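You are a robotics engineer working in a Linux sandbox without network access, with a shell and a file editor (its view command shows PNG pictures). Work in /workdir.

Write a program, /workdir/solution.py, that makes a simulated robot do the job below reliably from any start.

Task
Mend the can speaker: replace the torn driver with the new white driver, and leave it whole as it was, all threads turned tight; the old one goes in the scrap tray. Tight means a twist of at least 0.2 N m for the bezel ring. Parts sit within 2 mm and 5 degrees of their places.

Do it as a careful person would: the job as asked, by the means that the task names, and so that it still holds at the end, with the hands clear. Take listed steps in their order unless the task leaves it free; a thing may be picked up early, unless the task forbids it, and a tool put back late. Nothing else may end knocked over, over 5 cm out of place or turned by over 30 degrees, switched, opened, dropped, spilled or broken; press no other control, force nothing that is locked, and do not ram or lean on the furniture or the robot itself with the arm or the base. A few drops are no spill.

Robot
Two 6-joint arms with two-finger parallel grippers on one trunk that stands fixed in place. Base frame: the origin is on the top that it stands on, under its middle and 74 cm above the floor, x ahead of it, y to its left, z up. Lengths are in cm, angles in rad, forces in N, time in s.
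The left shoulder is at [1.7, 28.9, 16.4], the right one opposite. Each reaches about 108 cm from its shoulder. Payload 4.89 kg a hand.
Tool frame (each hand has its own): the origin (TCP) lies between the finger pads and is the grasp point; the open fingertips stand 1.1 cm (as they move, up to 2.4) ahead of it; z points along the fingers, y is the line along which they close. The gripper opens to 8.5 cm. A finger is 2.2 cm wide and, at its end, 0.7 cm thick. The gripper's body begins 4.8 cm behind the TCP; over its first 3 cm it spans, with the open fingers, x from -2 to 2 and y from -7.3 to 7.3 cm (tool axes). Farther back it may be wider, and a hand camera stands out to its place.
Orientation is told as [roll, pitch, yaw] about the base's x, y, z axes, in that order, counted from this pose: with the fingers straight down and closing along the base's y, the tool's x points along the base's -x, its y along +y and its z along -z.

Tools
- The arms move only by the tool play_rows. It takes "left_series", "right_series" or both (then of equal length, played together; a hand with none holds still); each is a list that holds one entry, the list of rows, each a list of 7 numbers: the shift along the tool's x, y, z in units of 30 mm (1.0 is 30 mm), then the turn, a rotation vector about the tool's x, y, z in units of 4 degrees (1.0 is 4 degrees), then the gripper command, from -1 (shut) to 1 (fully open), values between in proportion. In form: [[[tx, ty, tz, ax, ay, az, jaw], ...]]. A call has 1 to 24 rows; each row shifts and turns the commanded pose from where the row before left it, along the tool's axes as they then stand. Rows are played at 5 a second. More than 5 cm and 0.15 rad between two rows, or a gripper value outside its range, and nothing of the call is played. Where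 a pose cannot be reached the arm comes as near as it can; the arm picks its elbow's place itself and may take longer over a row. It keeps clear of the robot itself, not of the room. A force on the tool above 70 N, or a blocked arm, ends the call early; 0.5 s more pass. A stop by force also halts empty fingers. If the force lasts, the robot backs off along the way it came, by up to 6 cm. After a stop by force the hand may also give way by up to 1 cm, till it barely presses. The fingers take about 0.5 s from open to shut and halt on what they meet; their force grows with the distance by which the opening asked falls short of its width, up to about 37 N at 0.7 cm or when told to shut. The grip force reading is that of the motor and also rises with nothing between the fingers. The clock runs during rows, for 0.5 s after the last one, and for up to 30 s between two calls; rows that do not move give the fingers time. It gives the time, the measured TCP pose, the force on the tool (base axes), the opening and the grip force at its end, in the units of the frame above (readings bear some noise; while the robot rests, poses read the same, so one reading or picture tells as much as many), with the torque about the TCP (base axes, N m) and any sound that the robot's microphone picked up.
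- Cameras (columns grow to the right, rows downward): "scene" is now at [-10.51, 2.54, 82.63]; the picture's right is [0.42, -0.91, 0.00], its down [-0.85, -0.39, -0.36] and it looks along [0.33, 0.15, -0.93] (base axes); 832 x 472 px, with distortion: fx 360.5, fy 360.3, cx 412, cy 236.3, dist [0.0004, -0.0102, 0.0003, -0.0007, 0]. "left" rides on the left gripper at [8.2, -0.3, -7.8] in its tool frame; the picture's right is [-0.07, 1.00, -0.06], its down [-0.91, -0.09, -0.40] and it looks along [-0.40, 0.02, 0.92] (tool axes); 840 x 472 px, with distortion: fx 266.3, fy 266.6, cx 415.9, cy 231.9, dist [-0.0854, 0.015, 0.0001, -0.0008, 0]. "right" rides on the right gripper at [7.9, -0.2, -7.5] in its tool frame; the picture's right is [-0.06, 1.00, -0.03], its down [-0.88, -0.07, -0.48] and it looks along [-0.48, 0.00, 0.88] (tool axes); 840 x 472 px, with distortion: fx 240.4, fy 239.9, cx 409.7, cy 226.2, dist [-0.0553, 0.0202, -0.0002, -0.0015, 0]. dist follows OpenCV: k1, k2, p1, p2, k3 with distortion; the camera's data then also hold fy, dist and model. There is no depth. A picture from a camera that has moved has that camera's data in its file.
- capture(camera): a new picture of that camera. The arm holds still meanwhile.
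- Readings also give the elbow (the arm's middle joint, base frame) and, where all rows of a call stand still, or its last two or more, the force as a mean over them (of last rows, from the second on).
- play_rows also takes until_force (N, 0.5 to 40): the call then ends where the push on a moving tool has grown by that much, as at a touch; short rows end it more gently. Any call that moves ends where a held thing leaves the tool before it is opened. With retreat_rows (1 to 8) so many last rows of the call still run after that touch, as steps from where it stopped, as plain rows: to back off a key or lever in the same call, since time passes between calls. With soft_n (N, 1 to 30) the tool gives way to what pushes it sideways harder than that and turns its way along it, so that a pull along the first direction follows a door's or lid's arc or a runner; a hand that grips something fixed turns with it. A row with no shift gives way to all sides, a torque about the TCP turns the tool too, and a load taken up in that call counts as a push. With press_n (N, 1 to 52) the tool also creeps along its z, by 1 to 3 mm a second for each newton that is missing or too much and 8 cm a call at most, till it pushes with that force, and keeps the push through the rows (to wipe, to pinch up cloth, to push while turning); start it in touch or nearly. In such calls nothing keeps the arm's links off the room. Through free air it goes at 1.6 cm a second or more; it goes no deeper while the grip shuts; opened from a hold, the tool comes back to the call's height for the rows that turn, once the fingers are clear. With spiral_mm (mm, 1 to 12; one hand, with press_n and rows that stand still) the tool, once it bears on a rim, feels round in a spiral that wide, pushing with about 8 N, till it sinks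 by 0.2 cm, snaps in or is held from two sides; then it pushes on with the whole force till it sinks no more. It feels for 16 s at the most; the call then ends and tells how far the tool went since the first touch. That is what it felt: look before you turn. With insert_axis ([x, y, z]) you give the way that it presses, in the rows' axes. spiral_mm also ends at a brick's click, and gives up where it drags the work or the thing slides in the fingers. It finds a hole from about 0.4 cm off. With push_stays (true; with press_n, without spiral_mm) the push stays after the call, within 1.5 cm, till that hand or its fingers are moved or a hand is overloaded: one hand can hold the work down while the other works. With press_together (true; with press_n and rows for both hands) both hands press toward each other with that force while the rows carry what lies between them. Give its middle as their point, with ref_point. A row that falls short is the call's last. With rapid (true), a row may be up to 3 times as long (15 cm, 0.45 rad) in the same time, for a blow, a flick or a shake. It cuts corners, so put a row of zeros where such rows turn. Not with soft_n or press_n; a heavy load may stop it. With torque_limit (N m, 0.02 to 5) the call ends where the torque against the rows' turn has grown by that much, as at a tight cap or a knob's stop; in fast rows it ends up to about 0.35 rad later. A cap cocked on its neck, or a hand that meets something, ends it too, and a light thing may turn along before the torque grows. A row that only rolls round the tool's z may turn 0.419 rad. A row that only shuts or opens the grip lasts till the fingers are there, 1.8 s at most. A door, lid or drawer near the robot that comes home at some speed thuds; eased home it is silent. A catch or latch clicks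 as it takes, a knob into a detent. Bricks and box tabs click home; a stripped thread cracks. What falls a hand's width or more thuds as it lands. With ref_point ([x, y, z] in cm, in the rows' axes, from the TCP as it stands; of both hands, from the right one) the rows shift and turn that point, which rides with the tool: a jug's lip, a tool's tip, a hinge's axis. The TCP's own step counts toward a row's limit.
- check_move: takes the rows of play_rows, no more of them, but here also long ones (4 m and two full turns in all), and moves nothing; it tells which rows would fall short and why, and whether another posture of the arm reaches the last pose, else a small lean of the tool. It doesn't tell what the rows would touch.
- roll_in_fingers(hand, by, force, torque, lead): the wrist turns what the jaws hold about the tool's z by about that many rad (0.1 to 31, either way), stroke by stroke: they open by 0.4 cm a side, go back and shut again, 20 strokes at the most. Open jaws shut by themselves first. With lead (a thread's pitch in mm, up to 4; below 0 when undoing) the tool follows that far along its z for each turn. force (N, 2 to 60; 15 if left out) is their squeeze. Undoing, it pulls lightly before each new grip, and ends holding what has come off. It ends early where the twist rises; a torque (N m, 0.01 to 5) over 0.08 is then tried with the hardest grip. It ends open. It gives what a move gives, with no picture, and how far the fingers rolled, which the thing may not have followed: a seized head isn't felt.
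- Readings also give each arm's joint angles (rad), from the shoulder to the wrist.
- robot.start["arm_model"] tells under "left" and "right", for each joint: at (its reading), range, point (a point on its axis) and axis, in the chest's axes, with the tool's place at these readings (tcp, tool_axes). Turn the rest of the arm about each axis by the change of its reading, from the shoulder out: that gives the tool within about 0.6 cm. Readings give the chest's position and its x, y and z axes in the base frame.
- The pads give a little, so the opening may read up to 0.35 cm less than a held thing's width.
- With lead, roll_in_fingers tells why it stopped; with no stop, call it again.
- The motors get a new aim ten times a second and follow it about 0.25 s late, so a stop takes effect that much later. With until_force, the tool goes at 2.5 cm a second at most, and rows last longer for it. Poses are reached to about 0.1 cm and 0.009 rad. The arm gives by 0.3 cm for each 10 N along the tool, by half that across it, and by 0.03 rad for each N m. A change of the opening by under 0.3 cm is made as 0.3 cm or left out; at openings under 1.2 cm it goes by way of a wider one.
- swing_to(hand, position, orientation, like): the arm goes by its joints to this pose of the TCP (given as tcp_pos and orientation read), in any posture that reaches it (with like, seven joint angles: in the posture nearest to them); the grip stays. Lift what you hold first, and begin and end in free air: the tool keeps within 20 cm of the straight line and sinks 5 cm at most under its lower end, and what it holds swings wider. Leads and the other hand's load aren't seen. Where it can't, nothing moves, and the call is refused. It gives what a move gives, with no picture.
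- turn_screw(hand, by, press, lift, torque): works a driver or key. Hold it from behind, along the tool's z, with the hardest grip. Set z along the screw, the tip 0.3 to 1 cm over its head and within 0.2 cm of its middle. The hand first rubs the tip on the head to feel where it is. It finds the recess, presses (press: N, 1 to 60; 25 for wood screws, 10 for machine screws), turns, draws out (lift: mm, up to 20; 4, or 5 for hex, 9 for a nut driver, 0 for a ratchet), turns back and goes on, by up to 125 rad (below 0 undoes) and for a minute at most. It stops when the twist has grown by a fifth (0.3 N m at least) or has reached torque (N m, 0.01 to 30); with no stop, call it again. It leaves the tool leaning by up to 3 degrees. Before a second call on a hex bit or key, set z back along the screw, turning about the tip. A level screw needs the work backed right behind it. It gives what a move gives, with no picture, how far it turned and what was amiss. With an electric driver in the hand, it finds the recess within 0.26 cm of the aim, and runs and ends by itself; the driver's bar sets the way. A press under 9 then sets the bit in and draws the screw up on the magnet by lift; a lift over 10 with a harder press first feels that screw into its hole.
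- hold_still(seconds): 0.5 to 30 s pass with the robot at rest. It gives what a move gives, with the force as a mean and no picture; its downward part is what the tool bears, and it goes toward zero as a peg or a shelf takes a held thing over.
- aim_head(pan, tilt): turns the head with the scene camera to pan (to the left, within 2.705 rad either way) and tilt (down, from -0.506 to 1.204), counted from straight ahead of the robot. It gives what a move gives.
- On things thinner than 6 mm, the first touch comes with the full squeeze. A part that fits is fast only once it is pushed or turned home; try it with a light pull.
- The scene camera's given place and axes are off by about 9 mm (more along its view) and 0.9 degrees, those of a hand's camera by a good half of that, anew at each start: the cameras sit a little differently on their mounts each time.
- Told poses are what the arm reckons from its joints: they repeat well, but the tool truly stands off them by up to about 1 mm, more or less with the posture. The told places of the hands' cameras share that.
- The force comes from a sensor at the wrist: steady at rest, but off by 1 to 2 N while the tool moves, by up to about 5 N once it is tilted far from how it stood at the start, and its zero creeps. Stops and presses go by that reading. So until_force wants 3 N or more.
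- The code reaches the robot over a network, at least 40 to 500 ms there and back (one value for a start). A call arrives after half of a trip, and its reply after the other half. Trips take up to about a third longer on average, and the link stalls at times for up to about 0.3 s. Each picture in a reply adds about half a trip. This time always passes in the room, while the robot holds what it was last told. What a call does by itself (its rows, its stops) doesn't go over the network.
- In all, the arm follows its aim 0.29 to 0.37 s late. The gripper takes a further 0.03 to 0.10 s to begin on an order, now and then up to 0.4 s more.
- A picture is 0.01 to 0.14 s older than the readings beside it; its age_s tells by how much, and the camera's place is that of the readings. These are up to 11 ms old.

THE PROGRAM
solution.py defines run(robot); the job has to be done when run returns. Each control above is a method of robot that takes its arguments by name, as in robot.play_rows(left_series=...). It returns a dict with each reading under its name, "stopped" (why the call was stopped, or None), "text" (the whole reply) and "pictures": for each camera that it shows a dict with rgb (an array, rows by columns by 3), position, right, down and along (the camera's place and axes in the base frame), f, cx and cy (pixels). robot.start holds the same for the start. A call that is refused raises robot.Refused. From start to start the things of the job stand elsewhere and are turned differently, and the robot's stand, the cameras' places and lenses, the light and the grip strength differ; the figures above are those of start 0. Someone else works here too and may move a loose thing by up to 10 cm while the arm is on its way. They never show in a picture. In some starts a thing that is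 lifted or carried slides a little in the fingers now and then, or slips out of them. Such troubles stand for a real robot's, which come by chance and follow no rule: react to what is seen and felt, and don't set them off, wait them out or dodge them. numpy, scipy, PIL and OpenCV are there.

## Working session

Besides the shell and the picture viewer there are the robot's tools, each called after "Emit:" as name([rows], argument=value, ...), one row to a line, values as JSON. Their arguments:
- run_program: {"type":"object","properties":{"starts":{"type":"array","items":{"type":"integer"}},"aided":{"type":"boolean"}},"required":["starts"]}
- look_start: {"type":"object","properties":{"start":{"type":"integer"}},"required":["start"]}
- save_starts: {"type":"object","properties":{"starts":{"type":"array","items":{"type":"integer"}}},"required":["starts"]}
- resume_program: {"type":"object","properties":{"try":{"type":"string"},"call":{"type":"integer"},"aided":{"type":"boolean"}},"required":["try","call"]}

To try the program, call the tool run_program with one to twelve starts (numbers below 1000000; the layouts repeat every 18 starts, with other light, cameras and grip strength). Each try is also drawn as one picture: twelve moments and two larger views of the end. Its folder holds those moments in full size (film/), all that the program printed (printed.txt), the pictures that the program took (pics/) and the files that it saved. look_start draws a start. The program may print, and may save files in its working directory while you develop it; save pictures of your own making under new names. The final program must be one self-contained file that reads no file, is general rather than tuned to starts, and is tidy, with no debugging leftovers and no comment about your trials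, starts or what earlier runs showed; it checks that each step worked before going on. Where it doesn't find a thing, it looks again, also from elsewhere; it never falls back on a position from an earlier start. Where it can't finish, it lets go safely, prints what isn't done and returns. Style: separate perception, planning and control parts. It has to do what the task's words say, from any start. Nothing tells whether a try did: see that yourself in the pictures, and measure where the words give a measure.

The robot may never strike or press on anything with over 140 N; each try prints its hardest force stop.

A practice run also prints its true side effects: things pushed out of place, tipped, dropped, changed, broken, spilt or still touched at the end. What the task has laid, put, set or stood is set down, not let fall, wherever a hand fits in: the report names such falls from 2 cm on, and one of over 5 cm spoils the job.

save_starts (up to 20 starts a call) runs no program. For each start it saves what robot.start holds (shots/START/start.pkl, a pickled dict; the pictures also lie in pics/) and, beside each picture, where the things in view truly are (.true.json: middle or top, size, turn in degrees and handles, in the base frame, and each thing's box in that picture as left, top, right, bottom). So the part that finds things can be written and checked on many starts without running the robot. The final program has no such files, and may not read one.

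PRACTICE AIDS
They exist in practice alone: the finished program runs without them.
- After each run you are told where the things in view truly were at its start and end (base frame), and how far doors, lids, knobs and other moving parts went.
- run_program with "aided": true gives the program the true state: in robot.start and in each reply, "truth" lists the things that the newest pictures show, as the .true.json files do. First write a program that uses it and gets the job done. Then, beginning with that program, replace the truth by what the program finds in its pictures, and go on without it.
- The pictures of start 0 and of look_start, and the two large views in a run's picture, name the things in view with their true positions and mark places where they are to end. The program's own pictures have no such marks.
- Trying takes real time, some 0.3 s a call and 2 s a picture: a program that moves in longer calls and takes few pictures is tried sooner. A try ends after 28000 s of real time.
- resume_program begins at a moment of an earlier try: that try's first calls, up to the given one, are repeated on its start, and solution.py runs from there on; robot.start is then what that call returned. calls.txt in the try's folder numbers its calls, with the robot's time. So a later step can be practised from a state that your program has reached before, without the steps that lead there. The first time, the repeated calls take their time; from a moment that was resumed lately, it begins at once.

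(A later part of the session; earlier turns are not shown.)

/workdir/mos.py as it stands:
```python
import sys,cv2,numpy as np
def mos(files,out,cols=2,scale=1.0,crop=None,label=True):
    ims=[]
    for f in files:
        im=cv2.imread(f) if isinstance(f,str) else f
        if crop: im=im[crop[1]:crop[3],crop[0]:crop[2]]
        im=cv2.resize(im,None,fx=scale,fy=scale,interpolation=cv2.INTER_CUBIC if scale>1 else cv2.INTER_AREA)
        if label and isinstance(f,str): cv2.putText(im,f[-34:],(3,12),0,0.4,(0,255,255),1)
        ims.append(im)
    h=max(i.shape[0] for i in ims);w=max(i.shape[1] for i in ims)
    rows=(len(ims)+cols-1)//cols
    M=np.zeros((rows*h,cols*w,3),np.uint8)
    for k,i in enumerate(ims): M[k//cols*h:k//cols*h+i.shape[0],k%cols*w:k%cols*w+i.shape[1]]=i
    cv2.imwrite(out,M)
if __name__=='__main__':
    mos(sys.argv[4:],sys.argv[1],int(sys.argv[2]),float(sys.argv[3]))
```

```bash
cd /workdir; cat solution.py | head -150; ls runs/013*; cat runs/013*/printed.txt | tail -60
```

```text
import numpy as np, cv2, pickle
from scipy.spatial.transform import Rotation as Rot
np.set_printoptions(precision=3,suppress=True,linewidth=160)
DOWN=np.diag([-1.,1.,-1.])
def rz(a): return Rot.from_rotvec([0,0,a]).as_matrix()
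def ry(a): return Rot.from_rotvec([0,a,0]).as_matrix()
def rx(a): return Rot.from_rotvec([a,0,0]).as_matrix()
def R_of(o): return Rot.from_euler('xyz',o).as_matrix()@DOWN
class B:
    def __init__(s,robot):
        s.r=robot; s.last=robot.start; s.jaw={h:(1. if robot.start[h+'_gripper_width']>8 else -1.) for h in('left','right')}
    def pose(s,h): return np.array(s.last[h+'_tcp_pos']),R_of(s.last[h+'_orientation'])
    def upd(s,r):
        s.last={**s.last,**r}; return r
    def rows(s,h,p1,R1=None,step=4.,astep=.13,p0=None,R0=None):
        if p0 is None: p0,R0=s.pose(h)
        if R1 is None: R1=R0
        p1=np.array(p1,float)
        w=Rot.from_matrix(R0.T@R1).as_rotvec()
        n=int(max(1,np.ceil(np.linalg.norm(p1-p0)/step),np.ceil(np.linalg.norm(w)/astep)))
        out=[]
        for i in range(n):
            R=R0@Rot.from_rotvec(w*i/n).as_matrix()
            out.append([*map(float,R.T@(p1-p0)/n/3),*map(float,np.degrees(w/n)/4),float(s.jaw[h])])
        return out
    def play(s,h,rows,**k):
        for i in range(0,len(rows),24):
            r=s.upd(s.r.play_rows(**{h+'_series':[rows[i:i+24]]},**k))
            if r['stopped']: print('STOP',h,r['stopped']); break
        return r
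    def move(s,h,p,R=None,step=4.,astep=.13,**k):
        r=s.play(h,s.rows(h,p,R,step,astep),**k)
        s.show(h,'move %s'%np.array(p)); return r
    def show(s,h,t=''):
        L=s.last
        print(t,h,'t',L['t'],L[h+'_tcp_pos'],L[h+'_orientation'],'F',L[h+'_force'],'M',L[h+'_moment'],'w',L[h+'_gripper_width'],L[h+'_grip_force'],'q',L[h+'_joint angles'])
    def grip(s,h,w,n=1):
        s.jaw[h]=float(np.clip(w/8.5*2-1,-1,1)); r=s.play(h,[[0,0,0,0,0,0,s.jaw[h]]]*n); s.show(h,'grip %.2f'%w); return r
    def cap(s,c):
        r=s.r.capture(camera=c); s.upd(r); return r
    def truth(s,n):
        t=s.last['truth']
        t=t['things'] if isinstance(t,dict) else t
        for x in t:
            if x['name']==n: return x
MIR=np.array([1.,-1.,1.]); BASE=np.array([6.,42.,16.4]); UP=np.array([0,0,1.])
LIM=np.array([[-2.96706, 2.96706], [-1.65806, 1.95477], [0.03491, 2.86234], [-1.15192, 4.76475], [0.15, 2.96706], [-3.05433, 3.05433]])
def dot(a,b): return np.sum(a*b,-1)
def ik(side,p,R):
    p=np.atleast_2d(p); R=np.broadcast_to(R,(len(p),3,3))
    if side=='right': p=p*MIR; R=R*MIR[:,None]*MIR[None,:]
    x,z=R[:,:,0],R[:,:,2]
    c=p-24.2*z-BASE; d=np.hypot(c[:,0],c[:,1])
    with np.errstate(invalid='ignore'):
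        psi=np.arctan2(c[:,1],c[:,0])+np.arcsin(13.4/d)
        u=np.c_[np.cos(psi),np.sin(psi),0*psi]; n=np.cross(UP,u)
        q4=np.arccos(np.clip(-dot(z,n),-1,1)); b=np.arctan2(-dot(z,u),-z[:,2])
        e=np.cos(b)[:,None]*u-np.sin(b)[:,None]*UP
        w=c-10*e; r,h=dot(w,u),w[:,2]
        q2=np.arccos((r*r+h*h-42.5**2-39.2**2)/(2*42.5*39.2))
        q1=np.arctan2(r,h)-np.arctan2(39.2*np.sin(q2),42.5+39.2*np.cos(q2))
        q5=np.arctan2(-dot(x,np.cross(z,-e)),-dot(x,e))
    return np.c_[-psi,q1,q2,q1+q2-b,q4,q5]
def tip(w):
    s=.6556-(8.5-w)/11.43
    return 1.1+5.45*(np.sqrt(1-s*s)-.755)
def hand_spheres(w):
    t=tip(w); S=[]
    for s in(-1,1):
        for z in(.6,1.6,2.6,3.6):
            for x in(-.45,.45): S.append([x,s*(w/2+.7),t-z,.7])
        S+=[[0,s*(w/2+.7),t-5,1.5],[0,s*(w/2+2.1),t-5.4,1.5],[0,s*(w/4+3.7),t/2-7,1.5],[0,s*(5+w/14),t-9.9,1.5],[0,s*(1.3+w/6),-6.4,2.1],[0,s*2.6,-8.8,2.3]]
        S+=[[-4.3,s*.8,-9,1.45],[-4.3,s*.8,-11,1.45]]
    S+=[[0,0,-6.6,2.1],[0,0,-10.6,3.8],[0,0,-13,3.9],[8.5,-.2,-9,1.9],[5.8,0,-10.3,1.2]]
    return np.array(S)
def spheres(side,q,w):
    q=np.atleast_2d(q)
    if q.shape[1]==7: q=q[:,[0,1,3,4,5,6]]
    c=lambda a:np.cos(a)[:,None]; s=lambda a:np.sin(a)[:,None]
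    u=np.c_[np.cos(q[:,0]),-np.sin(q[:,0]),0*q[:,0]]; n=np.cross(UP,u)
    up=s(q[:,1])*u+c(q[:,1])*UP; a=q[:,1]+q[:,2]; fo=s(a)*u+c(a)*UP; b=a-q[:,3]
    e=c(b)*u-s(b)*UP; f=-c(b)*UP-s(b)*u
    el=BASE-.7*n+42.5*up; w1=el+39.2*fo; w2=w1-12.7*n; w3=w2+10*e
    z=f*s(q[:,4])-n*c(q[:,4]); y0=np.cross(z,-e); x=-e*c(q[:,5])-y0*s(q[:,5]); y=np.cross(z,x)
    p=w3+24.2*z; R=np.stack([x,y,z],-1)
    caps=[('base',BASE-10*UP+0*n,BASE+2*UP+0*n,6,4),('shoulder',BASE-3.8*n,BASE-15.8*n,6,4),('upper',BASE-13.8*n+4*up,BASE-13.8*n+40*up,5,10),('elbow',el-2*n,el-14*n,5.5,4),('fore',el+fo,el+39*fo,3.8,12),('w1',w1+2*n,w1-12*n,4,5),('w2',w2-e,w2+11*e,4,5),('w3',w3-2*z,w3+8.5*z,4,5)]
    P=[];r=[];names=[]
    for nm,a,b,rad,k in caps:
        P.append(a[:,None]+np.linspace(0,1,k)[None,:,None]*(b-a)[:,None]); r+=[rad]*k; names+=[nm]*k
    H=hand_spheres(w); P.append(p[:,None]+np.einsum('nij,kj->nki',R,H[:,:3])); r+=list(H[:,3])
    names+=(['finger']*8+['link']*6+['box']*2)*2+['body']*3+['cam']*2
    P=np.concatenate(P,1)
    return (P*MIR if side=='right' else P),np.array(r),np.array(names)
def sd_box(P,c,h):
    d=np.abs(P-c)-h; return np.linalg.norm(np.maximum(d,0),axis=-1)+np.minimum(d.max(-1),0)
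def sd_cyl(P,c,r,z0,z1):
    d=np.stack([np.hypot(P[...,0]-c[0],P[...,1]-c[1])-r,np.abs(P[...,2]-(z0+z1)/2)-(z1-z0)/2],-1); return np.linalg.norm(np.maximum(d,0),axis=-1)+np.minimum(d.max(-1),0)
def sd_cap(P,a,b,r):
    a=np.array(a,float);b=np.array(b,float);t=np.clip((P-a)@(b-a)/((b-a)@(b-a)),0,1); return np.linalg.norm(P-a-t[...,None]*(b-a),axis=-1)-r
def mast(P): return np.stack([sd_cyl(P,(0,0),5.5,0,8),sd_box(P,[-2,0,9.2],[10,2.6,1.3]),sd_cap(P,[0,0,10],[-14,0,75],1.8)],-1)
def tool_R(az,tilt,flip=False):
    "az: side on which the hand leans; tilt from vertical; camera on the upper side unless flip"
    R=rz(az)@ry(tilt)@DOWN
    return R@rz(np.pi) if flip else R
def tr(b,c='right'):
    b.cap(c)
    print('   ',[(x['name'][:8],x['centre'],x['yaw'],x['tilt']) for x in b.last['truth'] if x['name'] in('can speaker','bezel ring','domed grille','torn driver','white driver')])
def extra(r): print('    ',[l for l in r['text'].split('\n') if not l.startswith(('left_','right_','chest','head','t:','left joints','right joints'))])
def pose(c,az,tilt,flip,ahead):
    R=tool_R(np.radians(az),np.radians(tilt),flip); return np.array(c)-R[:,2]*ahead,R
def exact(b,h,p,R,step=2):
    b.play(h,b.rows(h,p,R,step))
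    for i in range(3):
        p0,R0=b.pose(h); e=np.linalg.norm(p0-p); a=Rot.from_matrix(R0.T@R).magnitude()
        if e<.03 and a<.004: break
        b.play(h,b.rows(h,p,R))
    print('exact',h,i,np.array(p),b.pose(h)[0]-p,round(a,4),b.last[h+'_force'])
def turn(b,h,c,ang,n,dz=0,**k):
    p,R=b.pose(h); rows=[]; c=np.array(c)
    Q=rz(np.radians(ang)/n); d=Q@(p-c)+c-p+[0,0,dz/n]
    row=[*map(float,R.T@d/3),*map(float,R.T@[0,0,ang/n/4]),b.jaw[h]]
    r=b.play(h,[row]*n,**k); brief(b,h,'turn %d'%ang); return r
def brief(b,h,t):
    L=b.last; o='left' if h=='right' else 'right'
    print(t,L[h+'_tcp_pos'],'yaw %.1f'%np.degrees(L[h+'_orientation'][2]),'F',L[h+'_force'],'M',L[h+'_moment'],'w',L[h+'_gripper_width'],L[h+'_grip_force'],'| oF',L[o+'_force'],L[o+'_moment'][2])
def run(robot):
    b=B(robot); b.jaw['right']=-1
    c=np.array([19.12,3.32]); zt=-.5
    R=rz(np.radians(70))@DOWN
    for d in ([.25,0],[-.15,.2]):
        b.move('right',[*c,10],R,step=.3); exact(b,'right',[*(c+d),10],R); r=b.move('right',[*(c+d),7],R,step=.13,until_force=3); brief(b,'right','touch ring %s'%d)
        r=b.play('right',[[0,0,0,0,0,0,-1]]*3,press_n=5,spiral_mm=4); brief(b,'right','spiral t=%.1f'%r['t']); extra(r); tr(b)
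        r=b.move('right',b.pose('right')[0]*[1,1,0]+[0,0,7],R,step=.13,until_force=3); brief(b,'right','touch'); tr(b)
    r=b.play('right',[[0,0,0,0,0,0,-1]]*5,press_n=4); brief(b,'right','press'); extra(r)
    r=b.play('right',[[0,0,0,0,0,0,-1]]*5,press_n=4,push_stays=True); brief(b,'right','press stay'); extra(r)
    b.grip('right',6.6); b.move('right',[*c,13],R); tr(b)
    c=np.array(b.truth('can speaker')['centre'])[:2]
    G=np.array([c[0],c[1],6.5])
    p,R=pose(G,265,20,True,1.0); b.move('right',p+[0,-8,8],R)
    b.move('left',[27,18,20],rz(np.radians(-110))@DOWN);b.move('left',[27,18,20],rz(np.radians(20))@DOWN)
    pl,Rl=pose([c[0],c[1],zt+2.2],55,65,False,1.0)
    b.move('left',pl-Rl[:,2]*8+[0,0,12],Rl); b.move('left',pl-Rl[:,2]*6,Rl,step=2); exact(b,'left',pl,Rl,1)
    b.grip('left',6.2); b.grip('left',0,2)
    b.move('right',p+[0,0,4],R)
    for k in range(16):
        p,R=pose(G,265,20,True,1.0); b.move('right',p,R,step=1); b.grip('right',0); brief(b,'right','shut')
        r=turn(b,'right',G,-60,12,dz=-.05,torque_limit=.15); extra(r) if r['stopped'] or 'ound' in r['text'] else 0
        tr(b)
        st=r['stopped']; b.grip('right',6.6); turn(b,'right',G,85-np.degrees(b.last['right_orientation'][2]),8)
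        if st: break
calls.txt
film
film.png
pics
printed.txt
solution.py
grip 6.60 right t 533.5 [18.68, 3.45, 7.46] [0.002, -0.352, 0.437] F [0.7, -0.6, -0.4] M [0.11, 0.05, 0.04] w 6.6 0.1 q [1.126, 0.15, 0.0, 2.332, 2.759, 1.791, 0.66]
turn 59 [18.87, 3.29, 7.43] yaw 85.1 F [0.5, -0.8, -0.5] M [0.14, 0.04, 0.05] w 6.6 0.0 | oF [2.1, -1.3, 1.3] -0.39
move [18.87   3.259  7.44 ] right t 536.8 [18.87, 3.29, 7.42] [0.004, -0.351, 1.482] F [-0.7, -0.4, -0.7] M [0.1, -0.11, -0.02] w 6.6 0.1 q [0.901, 0.087, 0.0, 2.417, 2.8, 1.379, -0.553]
grip 0.00 right t 538.5 [18.86, 3.28, 7.45] [0.004, -0.353, 1.482] F [-0.4, 0.1, -0.7] M [0.05, -0.06, -0.01] w 5.58 27.7 q [0.901, 0.086, 0.0, 2.417, 2.798, 1.377, -0.553]
shut [18.86, 3.28, 7.45] yaw 84.9 F [-0.4, 0.1, -0.7] M [0.05, -0.06, -0.01] w 5.58 27.7 | oF [1.6, -2.0, 1.7] -0.32
turn -60 [18.58, 3.46, 7.43] yaw 25.0 F [0.7, 1.9, 0.5] M [0.21, 0.02, 0.09] w 5.58 27.7 | oF [1.6, -2.2, 2.1] -0.39
    [('can spea', [18.9, 3.6, 2.4], 132.0, 0), ('white dr', [18.9, 3.6, 4.7], 83.0, 0), ('domed gr', [18.9, 3.6, 6.4], 74.0, 0), ('bezel ri', [18.9, 3.6, 5.9], 29.0, 0), ('torn dri', [22.9, -15.9, 1.2], 136.0, 63)]
grip 6.60 right t 542.9 [18.59, 3.46, 7.5] [-0.001, -0.353, 0.436] F [0.0, -0.9, 0.0] M [0.16, -0.01, 0.05] w 6.56 0.0 q [1.129, 0.15, 0.0, 2.33, 2.754, 1.794, 0.661]
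turn 60 [18.8, 3.26, 7.44] yaw 85.1 F [-0.6, -0.5, 0.8] M [0.03, -0.08, -0.01] w 6.56 0.1 | oF [1.3, -1.9, 1.5] -0.32
move [18.87   3.259  7.44 ] right t 546.1 [18.81, 3.26, 7.44] [-0.002, -0.349, 1.485] F [-0.4, -0.4, 0.7] M [0.03, -0.05, 0.0] w 6.56 0.1 q [0.906, 0.086, 0.0, 2.417, 2.801, 1.384, -0.552]
grip 0.00 right t 547.9 [18.86, 3.28, 7.48] [0.002, -0.351, 1.482] F [-0.1, -0.7, 0.3] M [0.09, -0.03, 0.01] w 5.47 27.7 q [0.902, 0.086, 0.0, 2.417, 2.798, 1.381, -0.553]
shut [18.86, 3.28, 7.48] yaw 84.9 F [-0.1, -0.7, 0.3] M [0.09, -0.03, 0.01] w 5.47 27.7 | oF [1.3, -1.9, 1.5] -0.29
turn -60 [18.55, 3.47, 7.43] yaw 25.0 F [-0.9, -1.2, 0.6] M [0.12, -0.12, 0.07] w 5.47 27.8 | oF [1.6, -1.4, 1.8] -0.37
    [('can spea', [18.9, 3.6, 2.4], 132.0, 0), ('white dr', [18.9, 3.6, 4.7], 84.0, 0), ('domed gr', [18.9, 3.6, 6.4], 75.0, 0), ('bezel ri', [18.9, 3.6, 5.9], -30.0, 0), ('torn dri', [22.9, -15.9, 1.2], 136.0, 63)]
grip 6.60 right t 552.2 [18.54, 3.47, 7.43] [0.002, -0.353, 0.435] F [-0.2, -0.6, -0.3] M [0.12, -0.08, 0.03] w 6.6 0.1 q [1.129, 0.152, 0.0, 2.332, 2.759, 1.792, 0.663]
turn 60 [18.84, 3.27, 7.46] yaw 85.1 F [-0.5, 0.4, 0.0] M [-0.04, -0.07, 0.0] w 6.6 0.1 | oF [1.3, -1.6, 1.4] -0.31
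move [18.87   3.259  7.44 ] right t 555.5 [18.85, 3.27, 7.45] [0.002, -0.352, 1.485] F [-0.7, 0.0, -0.1] M [0.02, -0.09, -0.01] w 6.6 0.1 q [0.901, 0.086, 0.0, 2.419, 2.801, 1.377, -0.555]
grip 0.00 right t 557.2 [18.84, 3.21, 7.47] [0.002, -0.352, 1.485] F [-0.5, -0.4, -0.1] M [0.06, -0.05, 0.02] w 5.58 27.5 q [0.899, 0.084, 0.0, 2.421, 2.8, 1.377, -0.557]
shut [18.84, 3.21, 7.47] yaw 85.1 F [-0.5, -0.4, -0.1] M [0.06, -0.05, 0.02] w 5.58 27.5 | oF [1.6, -1.9, 1.7] -0.28
turn -60 [18.55, 3.45, 7.43] yaw 25.0 F [-3.3, -0.5, 2.5] M [0.1, 0.07, 0.1] w 5.58 27.9 | oF [3.5, -2.2, 1.5] -0.3
    [('can spea', [18.9, 3.6, 2.4], 132.0, 0), ('white dr', [18.9, 3.6, 4.7], 84.0, 0), ('domed gr', [18.9, 3.6, 6.4], 75.0, 0), ('bezel ri', [18.9, 3.6, 5.9], -90.0, 0), ('torn dri', [22.9, -15.9, 1.2], 136.0, 63)]
grip 6.60 right t 562.0 [18.54, 3.45, 7.42] [0.001, -0.353, 0.436] F [0.5, -0.7, 0.4] M [0.12, 0.06, 0.05] w 6.6 0.2 q [1.129, 0.152, 0.0, 2.332, 2.761, 1.792, 0.661]
turn 60 [18.9, 3.24, 7.33] yaw 85.0 F [0.2, -0.1, -0.1] M [0.01, 0.03, 0.04] w 6.6 0.1 | oF [2.1, -1.4, 1.5] -0.34
move [18.87   3.259  7.44 ] right t 565.2 [18.93, 3.24, 7.42] [0.002, -0.349, 1.484] F [0.0, -0.3, 0.2] M [0.04, -0.01, 0.02] w 6.6 0.1 q [0.901, 0.086, 0.0, 2.417, 2.796, 1.381, -0.555]
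grip 0.00 right t 567.0 [18.88, 3.23, 7.45] [0.003, -0.349, 1.482] F [-1.0, -0.5, -0.8] M [0.17, -0.05, -0.02] w 5.58 28.0 q [0.901, 0.086, 0.0, 2.417, 2.796, 1.377, -0.555]
shut [18.88, 3.23, 7.45] yaw 84.9 F [-1.0, -0.5, -0.8] M [0.17, -0.05, -0.02] w 5.58 28.0 | oF [2.6, -2.6, 1.6] -0.35
turn -60 [18.59, 3.42, 7.42] yaw 24.9 F [-2.6, 2.8, 0.1] M [0.15, -0.01, 0.1] w 5.58 27.6 | oF [3.5, -3.8, 1.5] -0.34
    [('can spea', [18.9, 3.6, 2.4], 132.0, 0), ('white dr', [18.9, 3.6, 4.7], 84.0, 0), ('domed gr', [18.9, 3.6, 6.4], 75.0, 0), ('bezel ri', [18.9, 3.6, 5.8], -151.0, 0), ('torn dri', [22.9, -15.9, 1.2], 136.0, 63)]
grip 6.60 right t 571.4 [18.58, 3.43, 7.42] [0.003, -0.351, 0.435] F [-0.2, -0.6, 0.1] M [0.11, -0.05, 0.04] w 6.56 0.0 q [1.127, 0.15, 0.0, 2.334, 2.761, 1.789, 0.661]
turn 60 [18.92, 3.22, 7.46] yaw 85.0 F [0.5, 0.0, -0.3] M [0.01, 0.05, 0.05] w 6.56 0.0 | oF [1.6, -1.9, 1.4] -0.33
move [18.87   3.259  7.44 ] right t 574.6 [18.92, 3.22, 7.45] [0.005, -0.349, 1.482] F [0.3, 0.2, -0.4] M [-0.01, 0.04, 0.04] w 6.56 0.0 q [0.899, 0.084, 0.0, 2.416, 2.793, 1.377, -0.555]
grip 0.00 right t 576.4 [18.87, 3.24, 7.47] [0.003, -0.349, 1.482] F [-0.1, 0.7, -0.5] M [0.06, 0.0, 0.0] w 5.47 27.6 q [0.901, 0.084, 0.0, 2.417, 2.796, 1.379, -0.553]
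shut [18.87, 3.24, 7.47] yaw 84.9 F [-0.1, 0.7, -0.5] M [0.06, 0.0, 0.0] w 5.47 27.6 | oF [1.9, -2.6, 1.0] -0.33
STOP right stopped in row 12 (right hand): the torque grew by the amount asked; the commanded pose is now the measured one
turn -60 [18.56, 3.47, 7.44] yaw 25.4 F [-0.7, -0.8, 0.3] M [0.15, -0.02, 0.02] w 5.47 27.5 | oF [1.9, -1.9, 0.6] -0.32
     ['stopped in row 12 (right hand): the torque grew by the amount asked; the commanded pose is now the measured one']
    [('can spea', [18.9, 3.6, 2.4], 132.0, 0), ('white dr', [18.9, 3.6, 4.7], 83.0, 0), ('domed gr', [18.9, 3.6, 6.4], 74.0, 0), ('bezel ri', [18.9, 3.6, 5.8], 149.0, 0), ('torn dri', [22.9, -15.9, 1.2], 136.0, 63)]
grip 6.60 right t 580.9 [18.56, 3.47, 7.43] [0.003, -0.349, 0.45] F [-0.1, -0.4, 0.0] M [0.1, -0.03, 0.02] w 6.6 0.0 q [1.124, 0.15, 0.0, 2.334, 2.763, 1.784, 0.644]
turn 59 [18.84, 3.26, 7.42] yaw 84.8 F [-0.7, -0.5, -0.9] M [0.12, -0.1, -0.02] w 6.6 0.0 | oF [1.2, -1.1, 0.9] -0.3
move [18.87   3.259  7.44 ] right t 584.2 [18.84, 3.27, 7.42] [-0.004, -0.347, 1.482] F [-0.6, -0.4, -1.1] M [0.12, -0.09, 0.0] w 6.6 0.0 q [0.906, 0.087, 0.0, 2.417, 2.801, 1.388, -0.548]
grip 0.00 right t 586.2 [18.9, 3.26, 7.42] [-0.002, -0.349, 1.482] F [-1.3, 0.5, -0.6] M [0.02, -0.11, -0.02] w 5.58 27.5 q [0.904, 0.087, 0.0, 2.417, 2.8, 1.384, -0.55]
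shut [18.9, 3.26, 7.42] yaw 84.9 F [-1.3, 0.5, -0.6] M [0.02, -0.11, -0.02] w 5.58 27.5 | oF [2.4, -1.8, 0.9] -0.32
turn -4 [18.85, 3.27, 7.42] yaw 81.8 F [-0.1, -0.4, -0.9] M [0.07, -0.05, 0.23] w 5.58 27.5 | oF [1.8, -0.2, 1.3] -0.49
turn -4 [18.82, 3.28, 7.41] yaw 77.6 F [-0.3, -0.5, -0.4] M [0.08, -0.05, 0.29] w 5.58 27.7 | oF [1.4, -0.9, 1.8] -0.55
turn -4 [18.81, 3.29, 7.41] yaw 73.8 F [-2.6, -0.2, 0.6] M [0.02, 0.05, 0.35] w 5.58 27.4 | oF [2.0, -0.2, 1.3] -0.55
turn -4 [18.76, 3.28, 7.44] yaw 69.8 F [0.3, -1.0, -0.7] M [0.19, 0.09, 0.34] w 5.58 28.4 | oF [0.3, -0.8, 1.4] -0.65
turn -4 [18.74, 3.3, 7.44] yaw 65.9 F [-2.8, 0.7, -0.5] M [-0.02, -0.09, 0.5] w 5.58 28.0 | oF [3.4, -1.6, 1.2] -0.72
    [('can spea', [18.9, 3.6, 2.4], 131.0, 0), ('white dr', [18.9, 3.6, 4.7], 83.0, 0), ('domed gr', [18.9, 3.6, 6.4], 74.0, 0), ('bezel ri', [18.9, 3.6, 5.8], 130.0, 0), ('torn dri', [22.9, -15.9, 1.2], 136.0, 63)]
turn -4 [18.75, 3.34, 7.4] yaw 62.3 F [-2.3, -0.2, 0.0] M [0.12, 0.01, 0.72] w 5.58 26.9 | oF [2.8, -2.0, 1.6] -0.99
turn -4 [18.69, 3.3, 7.43] yaw 58.3 F [-2.1, -1.0, -0.1] M [0.16, 0.05, 0.62] w 5.58 27.6 | oF [2.2, -1.2, 2.0] -0.86
turn -4 [18.71, 3.28, 7.44] yaw 53.9 F [-3.6, -1.7, 0.7] M [0.14, 0.05, 0.45] w 5.51 26.8 | oF [3.7, -1.7, 1.8] -0.7
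turn -4 [18.62, 3.27, 7.45] yaw 50.7 F [-4.6, -1.4, 0.0] M [0.14, 0.01, 0.85] w 5.47 26.2 | oF [4.4, 0.2, 2.0] -1.08
turn -4 [18.68, 3.38, 7.45] yaw 46.6 F [-2.5, 0.0, 0.0] M [0.13, -0.09, 0.92] w 5.51 26.9 | oF [4.4, -0.7, 2.8] -1.2
    [('can spea', [18.9, 3.6, 2.4], 130.0, 0), ('white dr', [18.9, 3.6, 4.7], 82.0, 0), ('domed gr', [18.9, 3.6, 6.4], 73.0, 0), ('bezel ri', [18.9, 3.6, 5.8], 129.0, 0), ('torn dri', [22.9, -15.9, 1.2], 136.0, 63)]
turn -4 [18.6, 3.33, 7.42] yaw 42.7 F [-1.7, -1.0, 0.9] M [0.17, -0.03, 0.82] w 5.58 27.3 | oF [2.8, -3.1, 1.8] -1.05
turn -4 [18.63, 3.4, 7.44] yaw 38.1 F [-0.1, -0.7, 0.1] M [0.13, -0.06, 0.7] w 5.58 27.6 | oF [2.2, -2.9, 2.7] -0.96
turn -4 [18.62, 3.41, 7.46] yaw 34.2 F [-2.2, -0.3, 0.3] M [0.17, 0.02, 0.58] w 5.58 27.0 | oF [2.6, -2.9, 2.4] -0.81
turn -4 [18.58, 3.4, 7.45] yaw 29.7 F [-2.5, -0.2, 0.9] M [0.19, 0.11, 0.69] w 5.47 26.3 | oF [3.0, -2.4, 3.2] -0.88
turn -4 [18.62, 3.47, 7.45] yaw 26.5 F [-0.2, 2.0, -0.2] M [0.12, -0.13, 1.04] w 5.47 25.6 | oF [3.1, -1.3, 3.5] -1.31
    [('can spea', [18.9, 3.6, 2.4], 130.0, 0), ('white dr', [18.9, 3.6, 4.7], 82.0, 0), ('domed gr', [18.9, 3.6, 6.4], 73.0, 0), ('bezel ri', [18.9, 3.6, 5.8], 129.0, 0), ('torn dri', [22.9, -15.9, 1.2], 136.0, 63)]
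```

```bash
cd /workdir; ls shots; ls shots/0/pics; cat shots/0/pics/000_scene.true.json | head -c 2500; echo; python3 mos.py tmp/a.png 3 0.62 $(for i in 0 1 2 3 4 5 6 7 8; do echo shots/$i/pics/000_scene.png; done); python3 mos.py tmp/b.png 3 0.62 $(for i in 9 10 11 12 13 14 15 16 17; do echo shots/$i/pics/000_scene.png; done)
```

```text
0
1
10
11
12
13
14
15
16
17
18
19
2
20
21
22
23
24
25
26
27
28
29
3
30
31
32
33
34
35
36
4
5
54
6
7
8
9
000_left.json
000_left.png
000_left.true.json
000_right.json
000_right.png
000_right.true.json
000_scene.json
000_scene.png
000_scene.true.json
{"time_s": 0.0, "things": [{"name": "can speaker", "centre": [12.6, -0.5, 2.9], "size": [5.6, 5.6, 5.8], "yaw": 111.0, "tilt": 0, "foot_top_z": [0.0, 5.8], "box": [453, 269, 477, 292]}, {"name": "white driver", "centre": [3.9, -26.5, 2.2], "size": [4.4, 4.4, 2.6], "yaw": 177.0, "tilt": 0, "foot_top_z": [0.9, 3.5], "box": [555, 355, 578, 378]}, {"name": "domed grille", "centre": [12.7, -0.5, 6.9], "size": [4.9, 4.9, 1.4], "yaw": 111.0, "tilt": 0, "foot_top_z": [6.3, 7.6], "box": [460, 263, 479, 281]}, {"name": "bezel ring", "centre": [12.6, -0.5, 6.3], "size": [5.6, 5.6, 2.5], "yaw": 111.0, "tilt": 0, "foot_top_z": [5.1, 7.6], "box": [455, 259, 483, 287]}, {"name": "scrap", "top": [4.7, 19.8, 0.4], "size": [11.6, 8.8], "yaw": 97.0}, {"name": "full-range driver", "centre": [27.1, -42.6, 1.3], "size": [4.4, 4.4, 2.6], "yaw": 61.0, "tilt": 0, "foot_top_z": [0.0, 2.6], "box": [654, 289, 665, 295]}]}
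```

View /workdir/tmp/a.png

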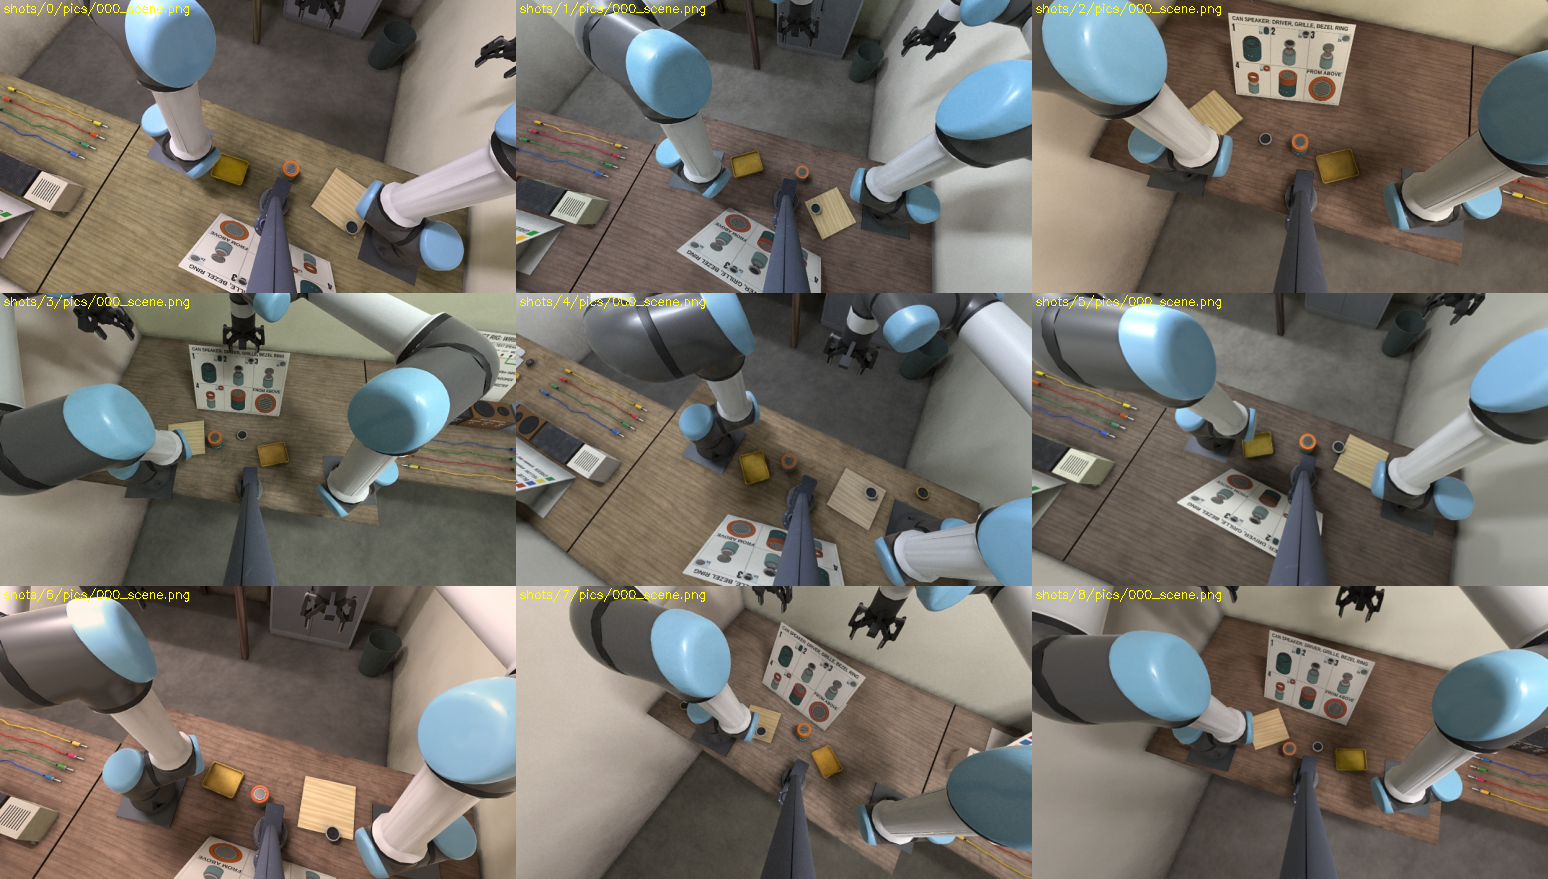

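View /workdir/tmp/b.png

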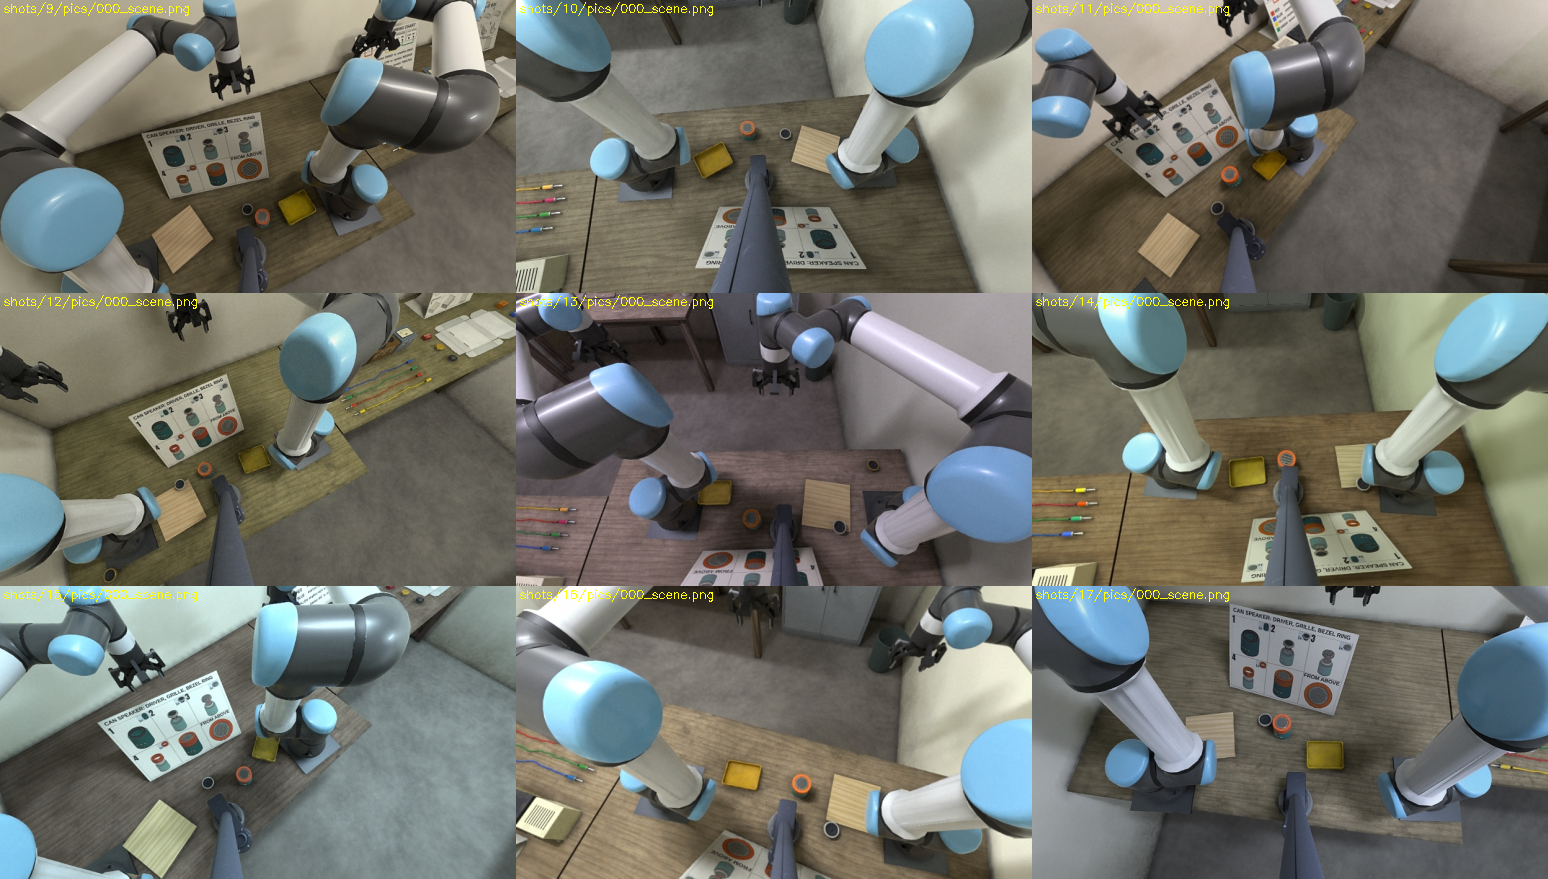

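```bash
cd /workdir; cat > tmp/tab.py <<'E'
import json,glob,pickle
L={}
for s in list(range(37))+[54]:
    for f in glob.glob(f'shots/{s}/pics/*.true.json'):
        for t in json.load(open(f))['things']:
            L.setdefault(s%18,{}).setdefault(t['name'],{})[s]=t
for k in range(18):
    print('== layout',k)
    for n in ['can speaker','bezel ring','white driver','scrap','scrap tray','spares board','leaflet','full-range driver']:
        if n in L[k]:
            v=L[k][n]
            t=list(v.values())[0]
            print('  ',n,t.get('centre',t.get('top')),t['size'],t['yaw'],t.get('foot_top_z'),'| others',[(s,u['size'][0],u.get('foot_top_z',[0])[0]) for s,u in list(v.items())[1:]] if n=='can speaker' else '')
    print('   other names',[n for n in L[k] if n not in ['can speaker','bezel ring','white driver','scrap','scrap tray','spares board','leaflet','full-range driver','domed grille']])
E
python3 tmp/tab.py
```

```text
== layout 0
   can speaker [12.6, -0.5, 2.9] [5.6, 5.6, 5.8] 111.0 [0.0, 5.8] | others [(18, 5.6, 0.0), (36, 5.6, 0.0), (54, 5.6, 0.0)]
   bezel ring [12.6, -0.5, 6.3] [5.6, 5.6, 2.5] 111.0 [5.1, 7.6] | others 
   white driver [3.9, -26.5, 2.2] [4.4, 4.4, 2.6] 177.0 [0.9, 3.5] | others 
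   scrap [4.7, 19.8, 0.4] [11.6, 8.8] 97.0 None | others 
   full-range driver [27.1, -42.6, 1.3] [4.4, 4.4, 2.6] 61.0 [0.0, 2.6] | others 
   other names []
== layout 1
   can speaker [12.3, -4.3, 2.4] [5.4, 5.4, 5.6] 67.0 [-0.4, 5.1] | others [(19, 5.4, -0.4)]
   bezel ring [12.3, -4.3, 5.7] [5.4, 5.4, 2.4] 67.0 [4.5, 6.9] | others 
   white driver [-0.3, -12.3, 1.7] [4.3, 4.3, 2.5] -153.0 [0.4, 2.9] | others 
   scrap [12.4, 20.3, 0.0] [12.3, 9.2] 118.0 None | others 
   full-range driver [22.0, -38.9, 0.8] [4.3, 4.3, 2.5] 95.0 [-0.4, 2.1] | others 
   other names []
== layout 2
   can speaker [17.2, 3.0, 2.4] [5.4, 5.4, 5.6] -117.0 [-0.4, 5.2] | others [(20, 5.4, -0.4)]
   bezel ring [17.2, 3.0, 5.7] [5.4, 5.4, 2.4] -117.0 [4.6, 6.9] | others 
   white driver [18.1, 15.2, 0.9] [4.3, 4.3, 2.5] -115.0 [-0.4, 2.2] | others 
   scrap [12.9, -10.4, 0.0] [12.0, 9.0] -67.0 None | others 
   spares board [23.3, 36.8, 0.1] [16.7, 16.7, 0.9] -126.0 [-0.4, 0.6] | others 
   leaflet [44.2, 11.0, 11.9] [38.8, 17.8, 24.5] -88.0 [-0.4, 24.1] | others 
   other names []
== layout 3
   can speaker [20.5, 15.4, 2.9] [5.8, 5.8, 6.0] -71.0 [-0.1, 5.9] | others [(21, 5.8, -0.1)]
   bezel ring [20.5, 15.4, 6.5] [5.9, 5.9, 2.6] 83.0 [5.3, 7.8] | others 
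   white driver [24.1, 4.0, 1.2] [4.6, 4.6, 2.7] -98.0 [-0.1, 2.6] | others 
   scrap [15.7, -9.9, 0.2] [12.0, 8.8] -78.0 None | others 
   scrap tray [15.7, -9.9, 0.8] [12.5, 9.4, 1.9] -78.0 [-0.1, 1.7] | others 
   spares board [22.4, 29.9, 0.4] [16.7, 16.7, 1.0] -81.0 [-0.1, 0.8] | others 
   leaflet [46.2, 6.1, 12.7] [40.5, 18.6, 25.6] -95.0 [-0.1, 25.5] | others 
   other names []
== layout 4
   can speaker [10.4, 9.7, 2.4] [5.6, 5.6, 5.8] 50.0 [-0.5, 5.3] | others [(22, 5.6, -0.5)]
   bezel ring [10.4, 9.7, 5.8] [5.6, 5.6, 2.4] 98.0 [4.6, 7.1] | others 
   white driver [13.6, -22.5, 1.7] [4.4, 4.4, 2.6] -104.0 [0.4, 3.0] | others 
   scrap [3.9, 21.9, -0.1] [11.6, 9.1] 42.0 None | others 
   other names []
== layout 5
   can speaker [13.1, 2.5, 3.2] [6.2, 6.2, 6.4] 61.0 [-0.1, 6.4] | others [(23, 6.2, -0.1)]
   bezel ring [13.1, 2.5, 7.0] [6.3, 6.3, 2.7] 61.0 [5.6, 8.3] | others 
   white driver [16.7, -10.3, 1.4] [4.9, 4.9, 2.9] 156.0 [-0.1, 2.8] | others 
   scrap [7.2, 22.5, 0.3] [11.7, 9.2] 118.0 None | others 
   other names []
== layout 6
   can speaker [10.3, 5.4, 2.3] [5.6, 5.6, 5.8] 35.0 [-0.6, 5.2] | others [(24, 5.6, -0.6)]
   bezel ring [10.3, 5.4, 5.7] [5.6, 5.6, 2.5] 35.0 [4.5, 7.0] | others 
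   white driver [3.5, -18.9, 1.5] [4.4, 4.4, 2.6] -48.0 [0.2, 2.8] | others 
   scrap [14.5, 19.3, -0.2] [11.5, 9.1] 79.0 None | others 
   other names []
== layout 7
   can speaker [21.1, 5.4, 2.3] [6.0, 6.0, 6.2] -62.0 [-0.8, 5.5] | others [(25, 6.0, -0.8)]
   bezel ring [21.1, 5.4, 6.0] [6.0, 6.0, 2.6] -62.0 [4.7, 7.4] | others 
   white driver [13.2, 22.9, 1.5] [4.8, 4.8, 2.8] -119.0 [0.1, 2.9] | others 
   scrap [14.5, -9.6, -0.4] [11.9, 8.7] -129.0 None | others 
   leaflet [42.4, 14.1, 12.2] [41.0, 18.8, 25.9] -105.0 [-0.8, 25.1] | others 
   other names []
== layout 8
   can speaker [9.5, 8.7, 2.4] [5.5, 5.5, 5.7] -100.0 [-0.4, 5.2] | others [(26, 5.5, -0.4)]
   bezel ring [9.5, 8.7, 5.8] [5.5, 5.5, 2.4] -34.0 [4.6, 7.0] | others 
   white driver [14.4, -2.5, 0.9] [4.3, 4.3, 2.5] 32.0 [-0.4, 2.1] | others 
   scrap [12.2, -17.4, 0.0] [12.2, 8.8] -78.0 None | others 
   leaflet [40.1, 5.6, 12.5] [41.0, 18.8, 25.9] -98.0 [-0.4, 25.5] | others 
   other names []
== layout 9
   can speaker [9.7, -7.3, 2.1] [5.4, 5.4, 5.5] -137.0 [-0.7, 4.9] | others [(27, 5.4, -0.7)]
   bezel ring [9.7, -7.3, 5.4] [5.4, 5.4, 2.4] -137.0 [4.2, 6.6] | others 
   white driver [15.0, -2.8, 0.6] [4.3, 4.3, 2.5] -172.0 [-0.7, 1.8] | others 
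   scrap [10.3, -21.7, -0.3] [11.7, 9.1] -81.0 None | others 
   leaflet [37.1, 4.8, 12.6] [41.9, 19.2, 26.5] -95.0 [-0.7, 25.8] | others 
   other names []
== layout 10
   can speaker [19.1, 3.4, 2.4] [5.5, 5.5, 5.7] 121.0 [-0.5, 5.2] | others [(28, 5.5, -0.5)]
   bezel ring [19.1, 3.4, 5.8] [5.6, 5.6, 2.4] 121.0 [4.6, 7.0] | others 
   white driver [17.8, -11.3, 0.8] [4.4, 4.4, 2.6] 12.0 [-0.5, 2.1] | others 
   scrap [9.0, 17.3, -0.1] [12.2, 9.1] 116.0 None | others 
   other names []
== layout 11
   can speaker [17.0, -12.8, 2.9] [6.2, 6.2, 6.5] -110.0 [-0.3, 6.2] | others [(29, 6.2, -0.3)]
   bezel ring [17.0, -12.8, 6.9] [6.3, 6.3, 2.7] 44.0 [5.5, 8.2] | others 
   white driver [13.1, -0.7, 1.1] [5.0, 5.0, 2.9] 0.0 [-0.3, 2.6] | others 
   scrap [10.1, -28.1, 0.1] [11.9, 9.0] -90.0 None | others 
   scrap tray [10.1, -28.1, 0.6] [12.4, 9.6, 1.9] -90.0 [-0.3, 1.6] | others 
   spares board [18.0, 19.8, 0.1] [16.0, 16.0, 0.8] -81.0 [-0.3, 0.5] | others 
   leaflet [39.0, -12.1, 12.7] [41.3, 18.9, 26.1] -99.0 [-0.3, 25.8] | others 
   other names []
== layout 12
   can speaker [13.9, 3.3, 2.1] [5.5, 5.5, 5.7] -15.0 [-0.7, 5.0] | others [(30, 5.5, -0.7)]
   bezel ring [13.9, 3.3, 5.5] [5.5, 5.5, 2.4] -15.0 [4.3, 6.7] | others 
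   white driver [13.9, 15.5, 1.5] [4.4, 4.4, 2.6] 144.0 [0.2, 2.7] | others 
   scrap [9.4, -17.8, -0.3] [11.7, 9.4] -97.0 None | others 
   leaflet [33.5, -1.3, 11.6] [39.1, 17.9, 24.7] -89.0 [-0.7, 24.0] | others 
   other names []
== layout 13
   can speaker [2.9, 11.5, 3.0] [6.1, 6.1, 6.3] 112.0 [-0.1, 6.2] | others [(31, 6.1, -0.1)]
   bezel ring [2.9, 11.5, 6.8] [6.1, 6.1, 2.7] -125.0 [5.5, 8.2] | others 
   white driver [1.3, -20.4, 2.1] [4.8, 4.8, 2.8] 155.0 [0.7, 3.5] | others 
   scrap [13.5, 28.1, 0.2] [12.0, 8.9] 93.0 None | others 
   other names []
== layout 14
   can speaker [10.4, 1.4, 3.0] [6.1, 6.1, 6.3] 98.0 [-0.2, 6.2] | others [(32, 6.1, -0.2)]
   bezel ring [10.4, 1.4, 6.8] [6.2, 6.2, 2.7] 98.0 [5.4, 8.1] | others 
   white driver [4.7, -25.7, 2.1] [4.8, 4.8, 2.8] -9.0 [0.7, 3.5] | others 
   scrap [6.6, 15.4, 0.2] [12.1, 9.4] 101.0 None | others 
   other names []
== layout 15
   can speaker [8.6, -12.6, 2.1] [5.5, 5.5, 5.7] -146.0 [-0.7, 4.9] | others [(33, 5.5, -0.7)]
   bezel ring [8.6, -12.6, 5.5] [5.5, 5.5, 2.4] 23.0 [4.3, 6.7] | others 
   white driver [15.1, -0.5, 0.5] [4.3, 4.3, 2.5] 114.0 [-0.7, 1.8] | others 
   scrap [14.3, -27.6, -0.4] [11.9, 8.9] -51.0 None | others 
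   leaflet [36.4, -3.8, 11.8] [39.8, 18.2, 25.1] -96.0 [-0.7, 24.4] | others 
   other names []
== layout 16
   can speaker [13.9, -3.5, 2.9] [6.1, 6.1, 6.3] 48.0 [-0.3, 6.0] | others [(34, 6.1, -0.3)]
   bezel ring [13.9, -3.5, 6.6] [6.1, 6.1, 2.7] 48.0 [5.3, 8.0] | others 
   white driver [2.3, -15.1, 1.1] [4.8, 4.8, 2.8] 127.0 [-0.3, 2.5] | others 
   scrap [15.3, 17.8, 0.1] [12.2, 8.7] 90.0 None | others 
   other names []
== layout 17
   can speaker [24.0, 5.0, 2.3] [5.9, 5.9, 6.1] -117.0 [-0.7, 5.4] | others [(35, 5.9, -0.7)]
   bezel ring [24.0, 5.0, 6.0] [5.9, 5.9, 2.6] -44.0 [4.7, 7.3] | others 
   white driver [27.3, 11.0, 0.7] [4.7, 4.7, 2.7] 72.0 [-0.7, 2.0] | others 
   scrap [15.8, -9.4, -0.3] [11.5, 8.8] -89.0 None | others 
   spares board [21.3, 30.0, -0.3] [16.7, 16.7, 0.8] -81.0 [-0.7, 0.2] | others 
   leaflet [44.9, 3.9, 11.9] [39.9, 18.3, 25.2] -106.0 [-0.7, 24.5] | others 
   other names []
```

```bash
cd /workdir; for r in 008 009 010 012 013; do echo $r; ls runs/${r}_start10/pics | grep png | tr '\n' ' '; echo; done
```

```text
008
000_left.png 000_right.png 000_scene.png 004_left.png 012_left.png 040_right.png 047_right.png 055_right.png 063_right.png 
009
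064_right.png 074_right.png 101_right.png 127_right.png 128_left.png 130_right.png 131_left.png 133_left.png 139_right.png 
010
141_right.png 145_left.png 153_left.png 157_right.png 166_right.png 173_right.png 176_left.png 181_right.png 187_right.png 194_right.png 197_left.png 200_right.png 208_left.png 
012
204_right.png 216_right.png 226_right.png 238_right.png 240_right.png 247_right.png 254_right.png 262_right.png 269_right.png 276_right.png 284_right.png 291_right.png 299_right.png 306_right.png 316_right.png 327_right.png 329_right.png 336_right.png 343_right.png 351_right.png 358_right.png 365_right.png 373_right.png 
013
374_right.png 384_right.png 386_right.png 395_right.png 397_right.png 402_right.png 419_right.png 425_right.png 432_right.png 438_right.png 444_right.png 451_right.png 457_right.png 463_right.png 470_right.png 476_right.png 486_right.png 493_right.png 499_right.png 
```

```bash
cd /workdir; python3 mos.py tmp/a.png 3 0.62 runs/008_start10/pics/004_left.png runs/008_start10/pics/012_left.png runs/009_start10/pics/{127_right,128_left,130_right,131_left,133_left,139_right}.png runs/010_start10/pics/{141_right,145_left,153_left,157_right,166_right,173_right,176_left}.png
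```

```text
(no output)
```

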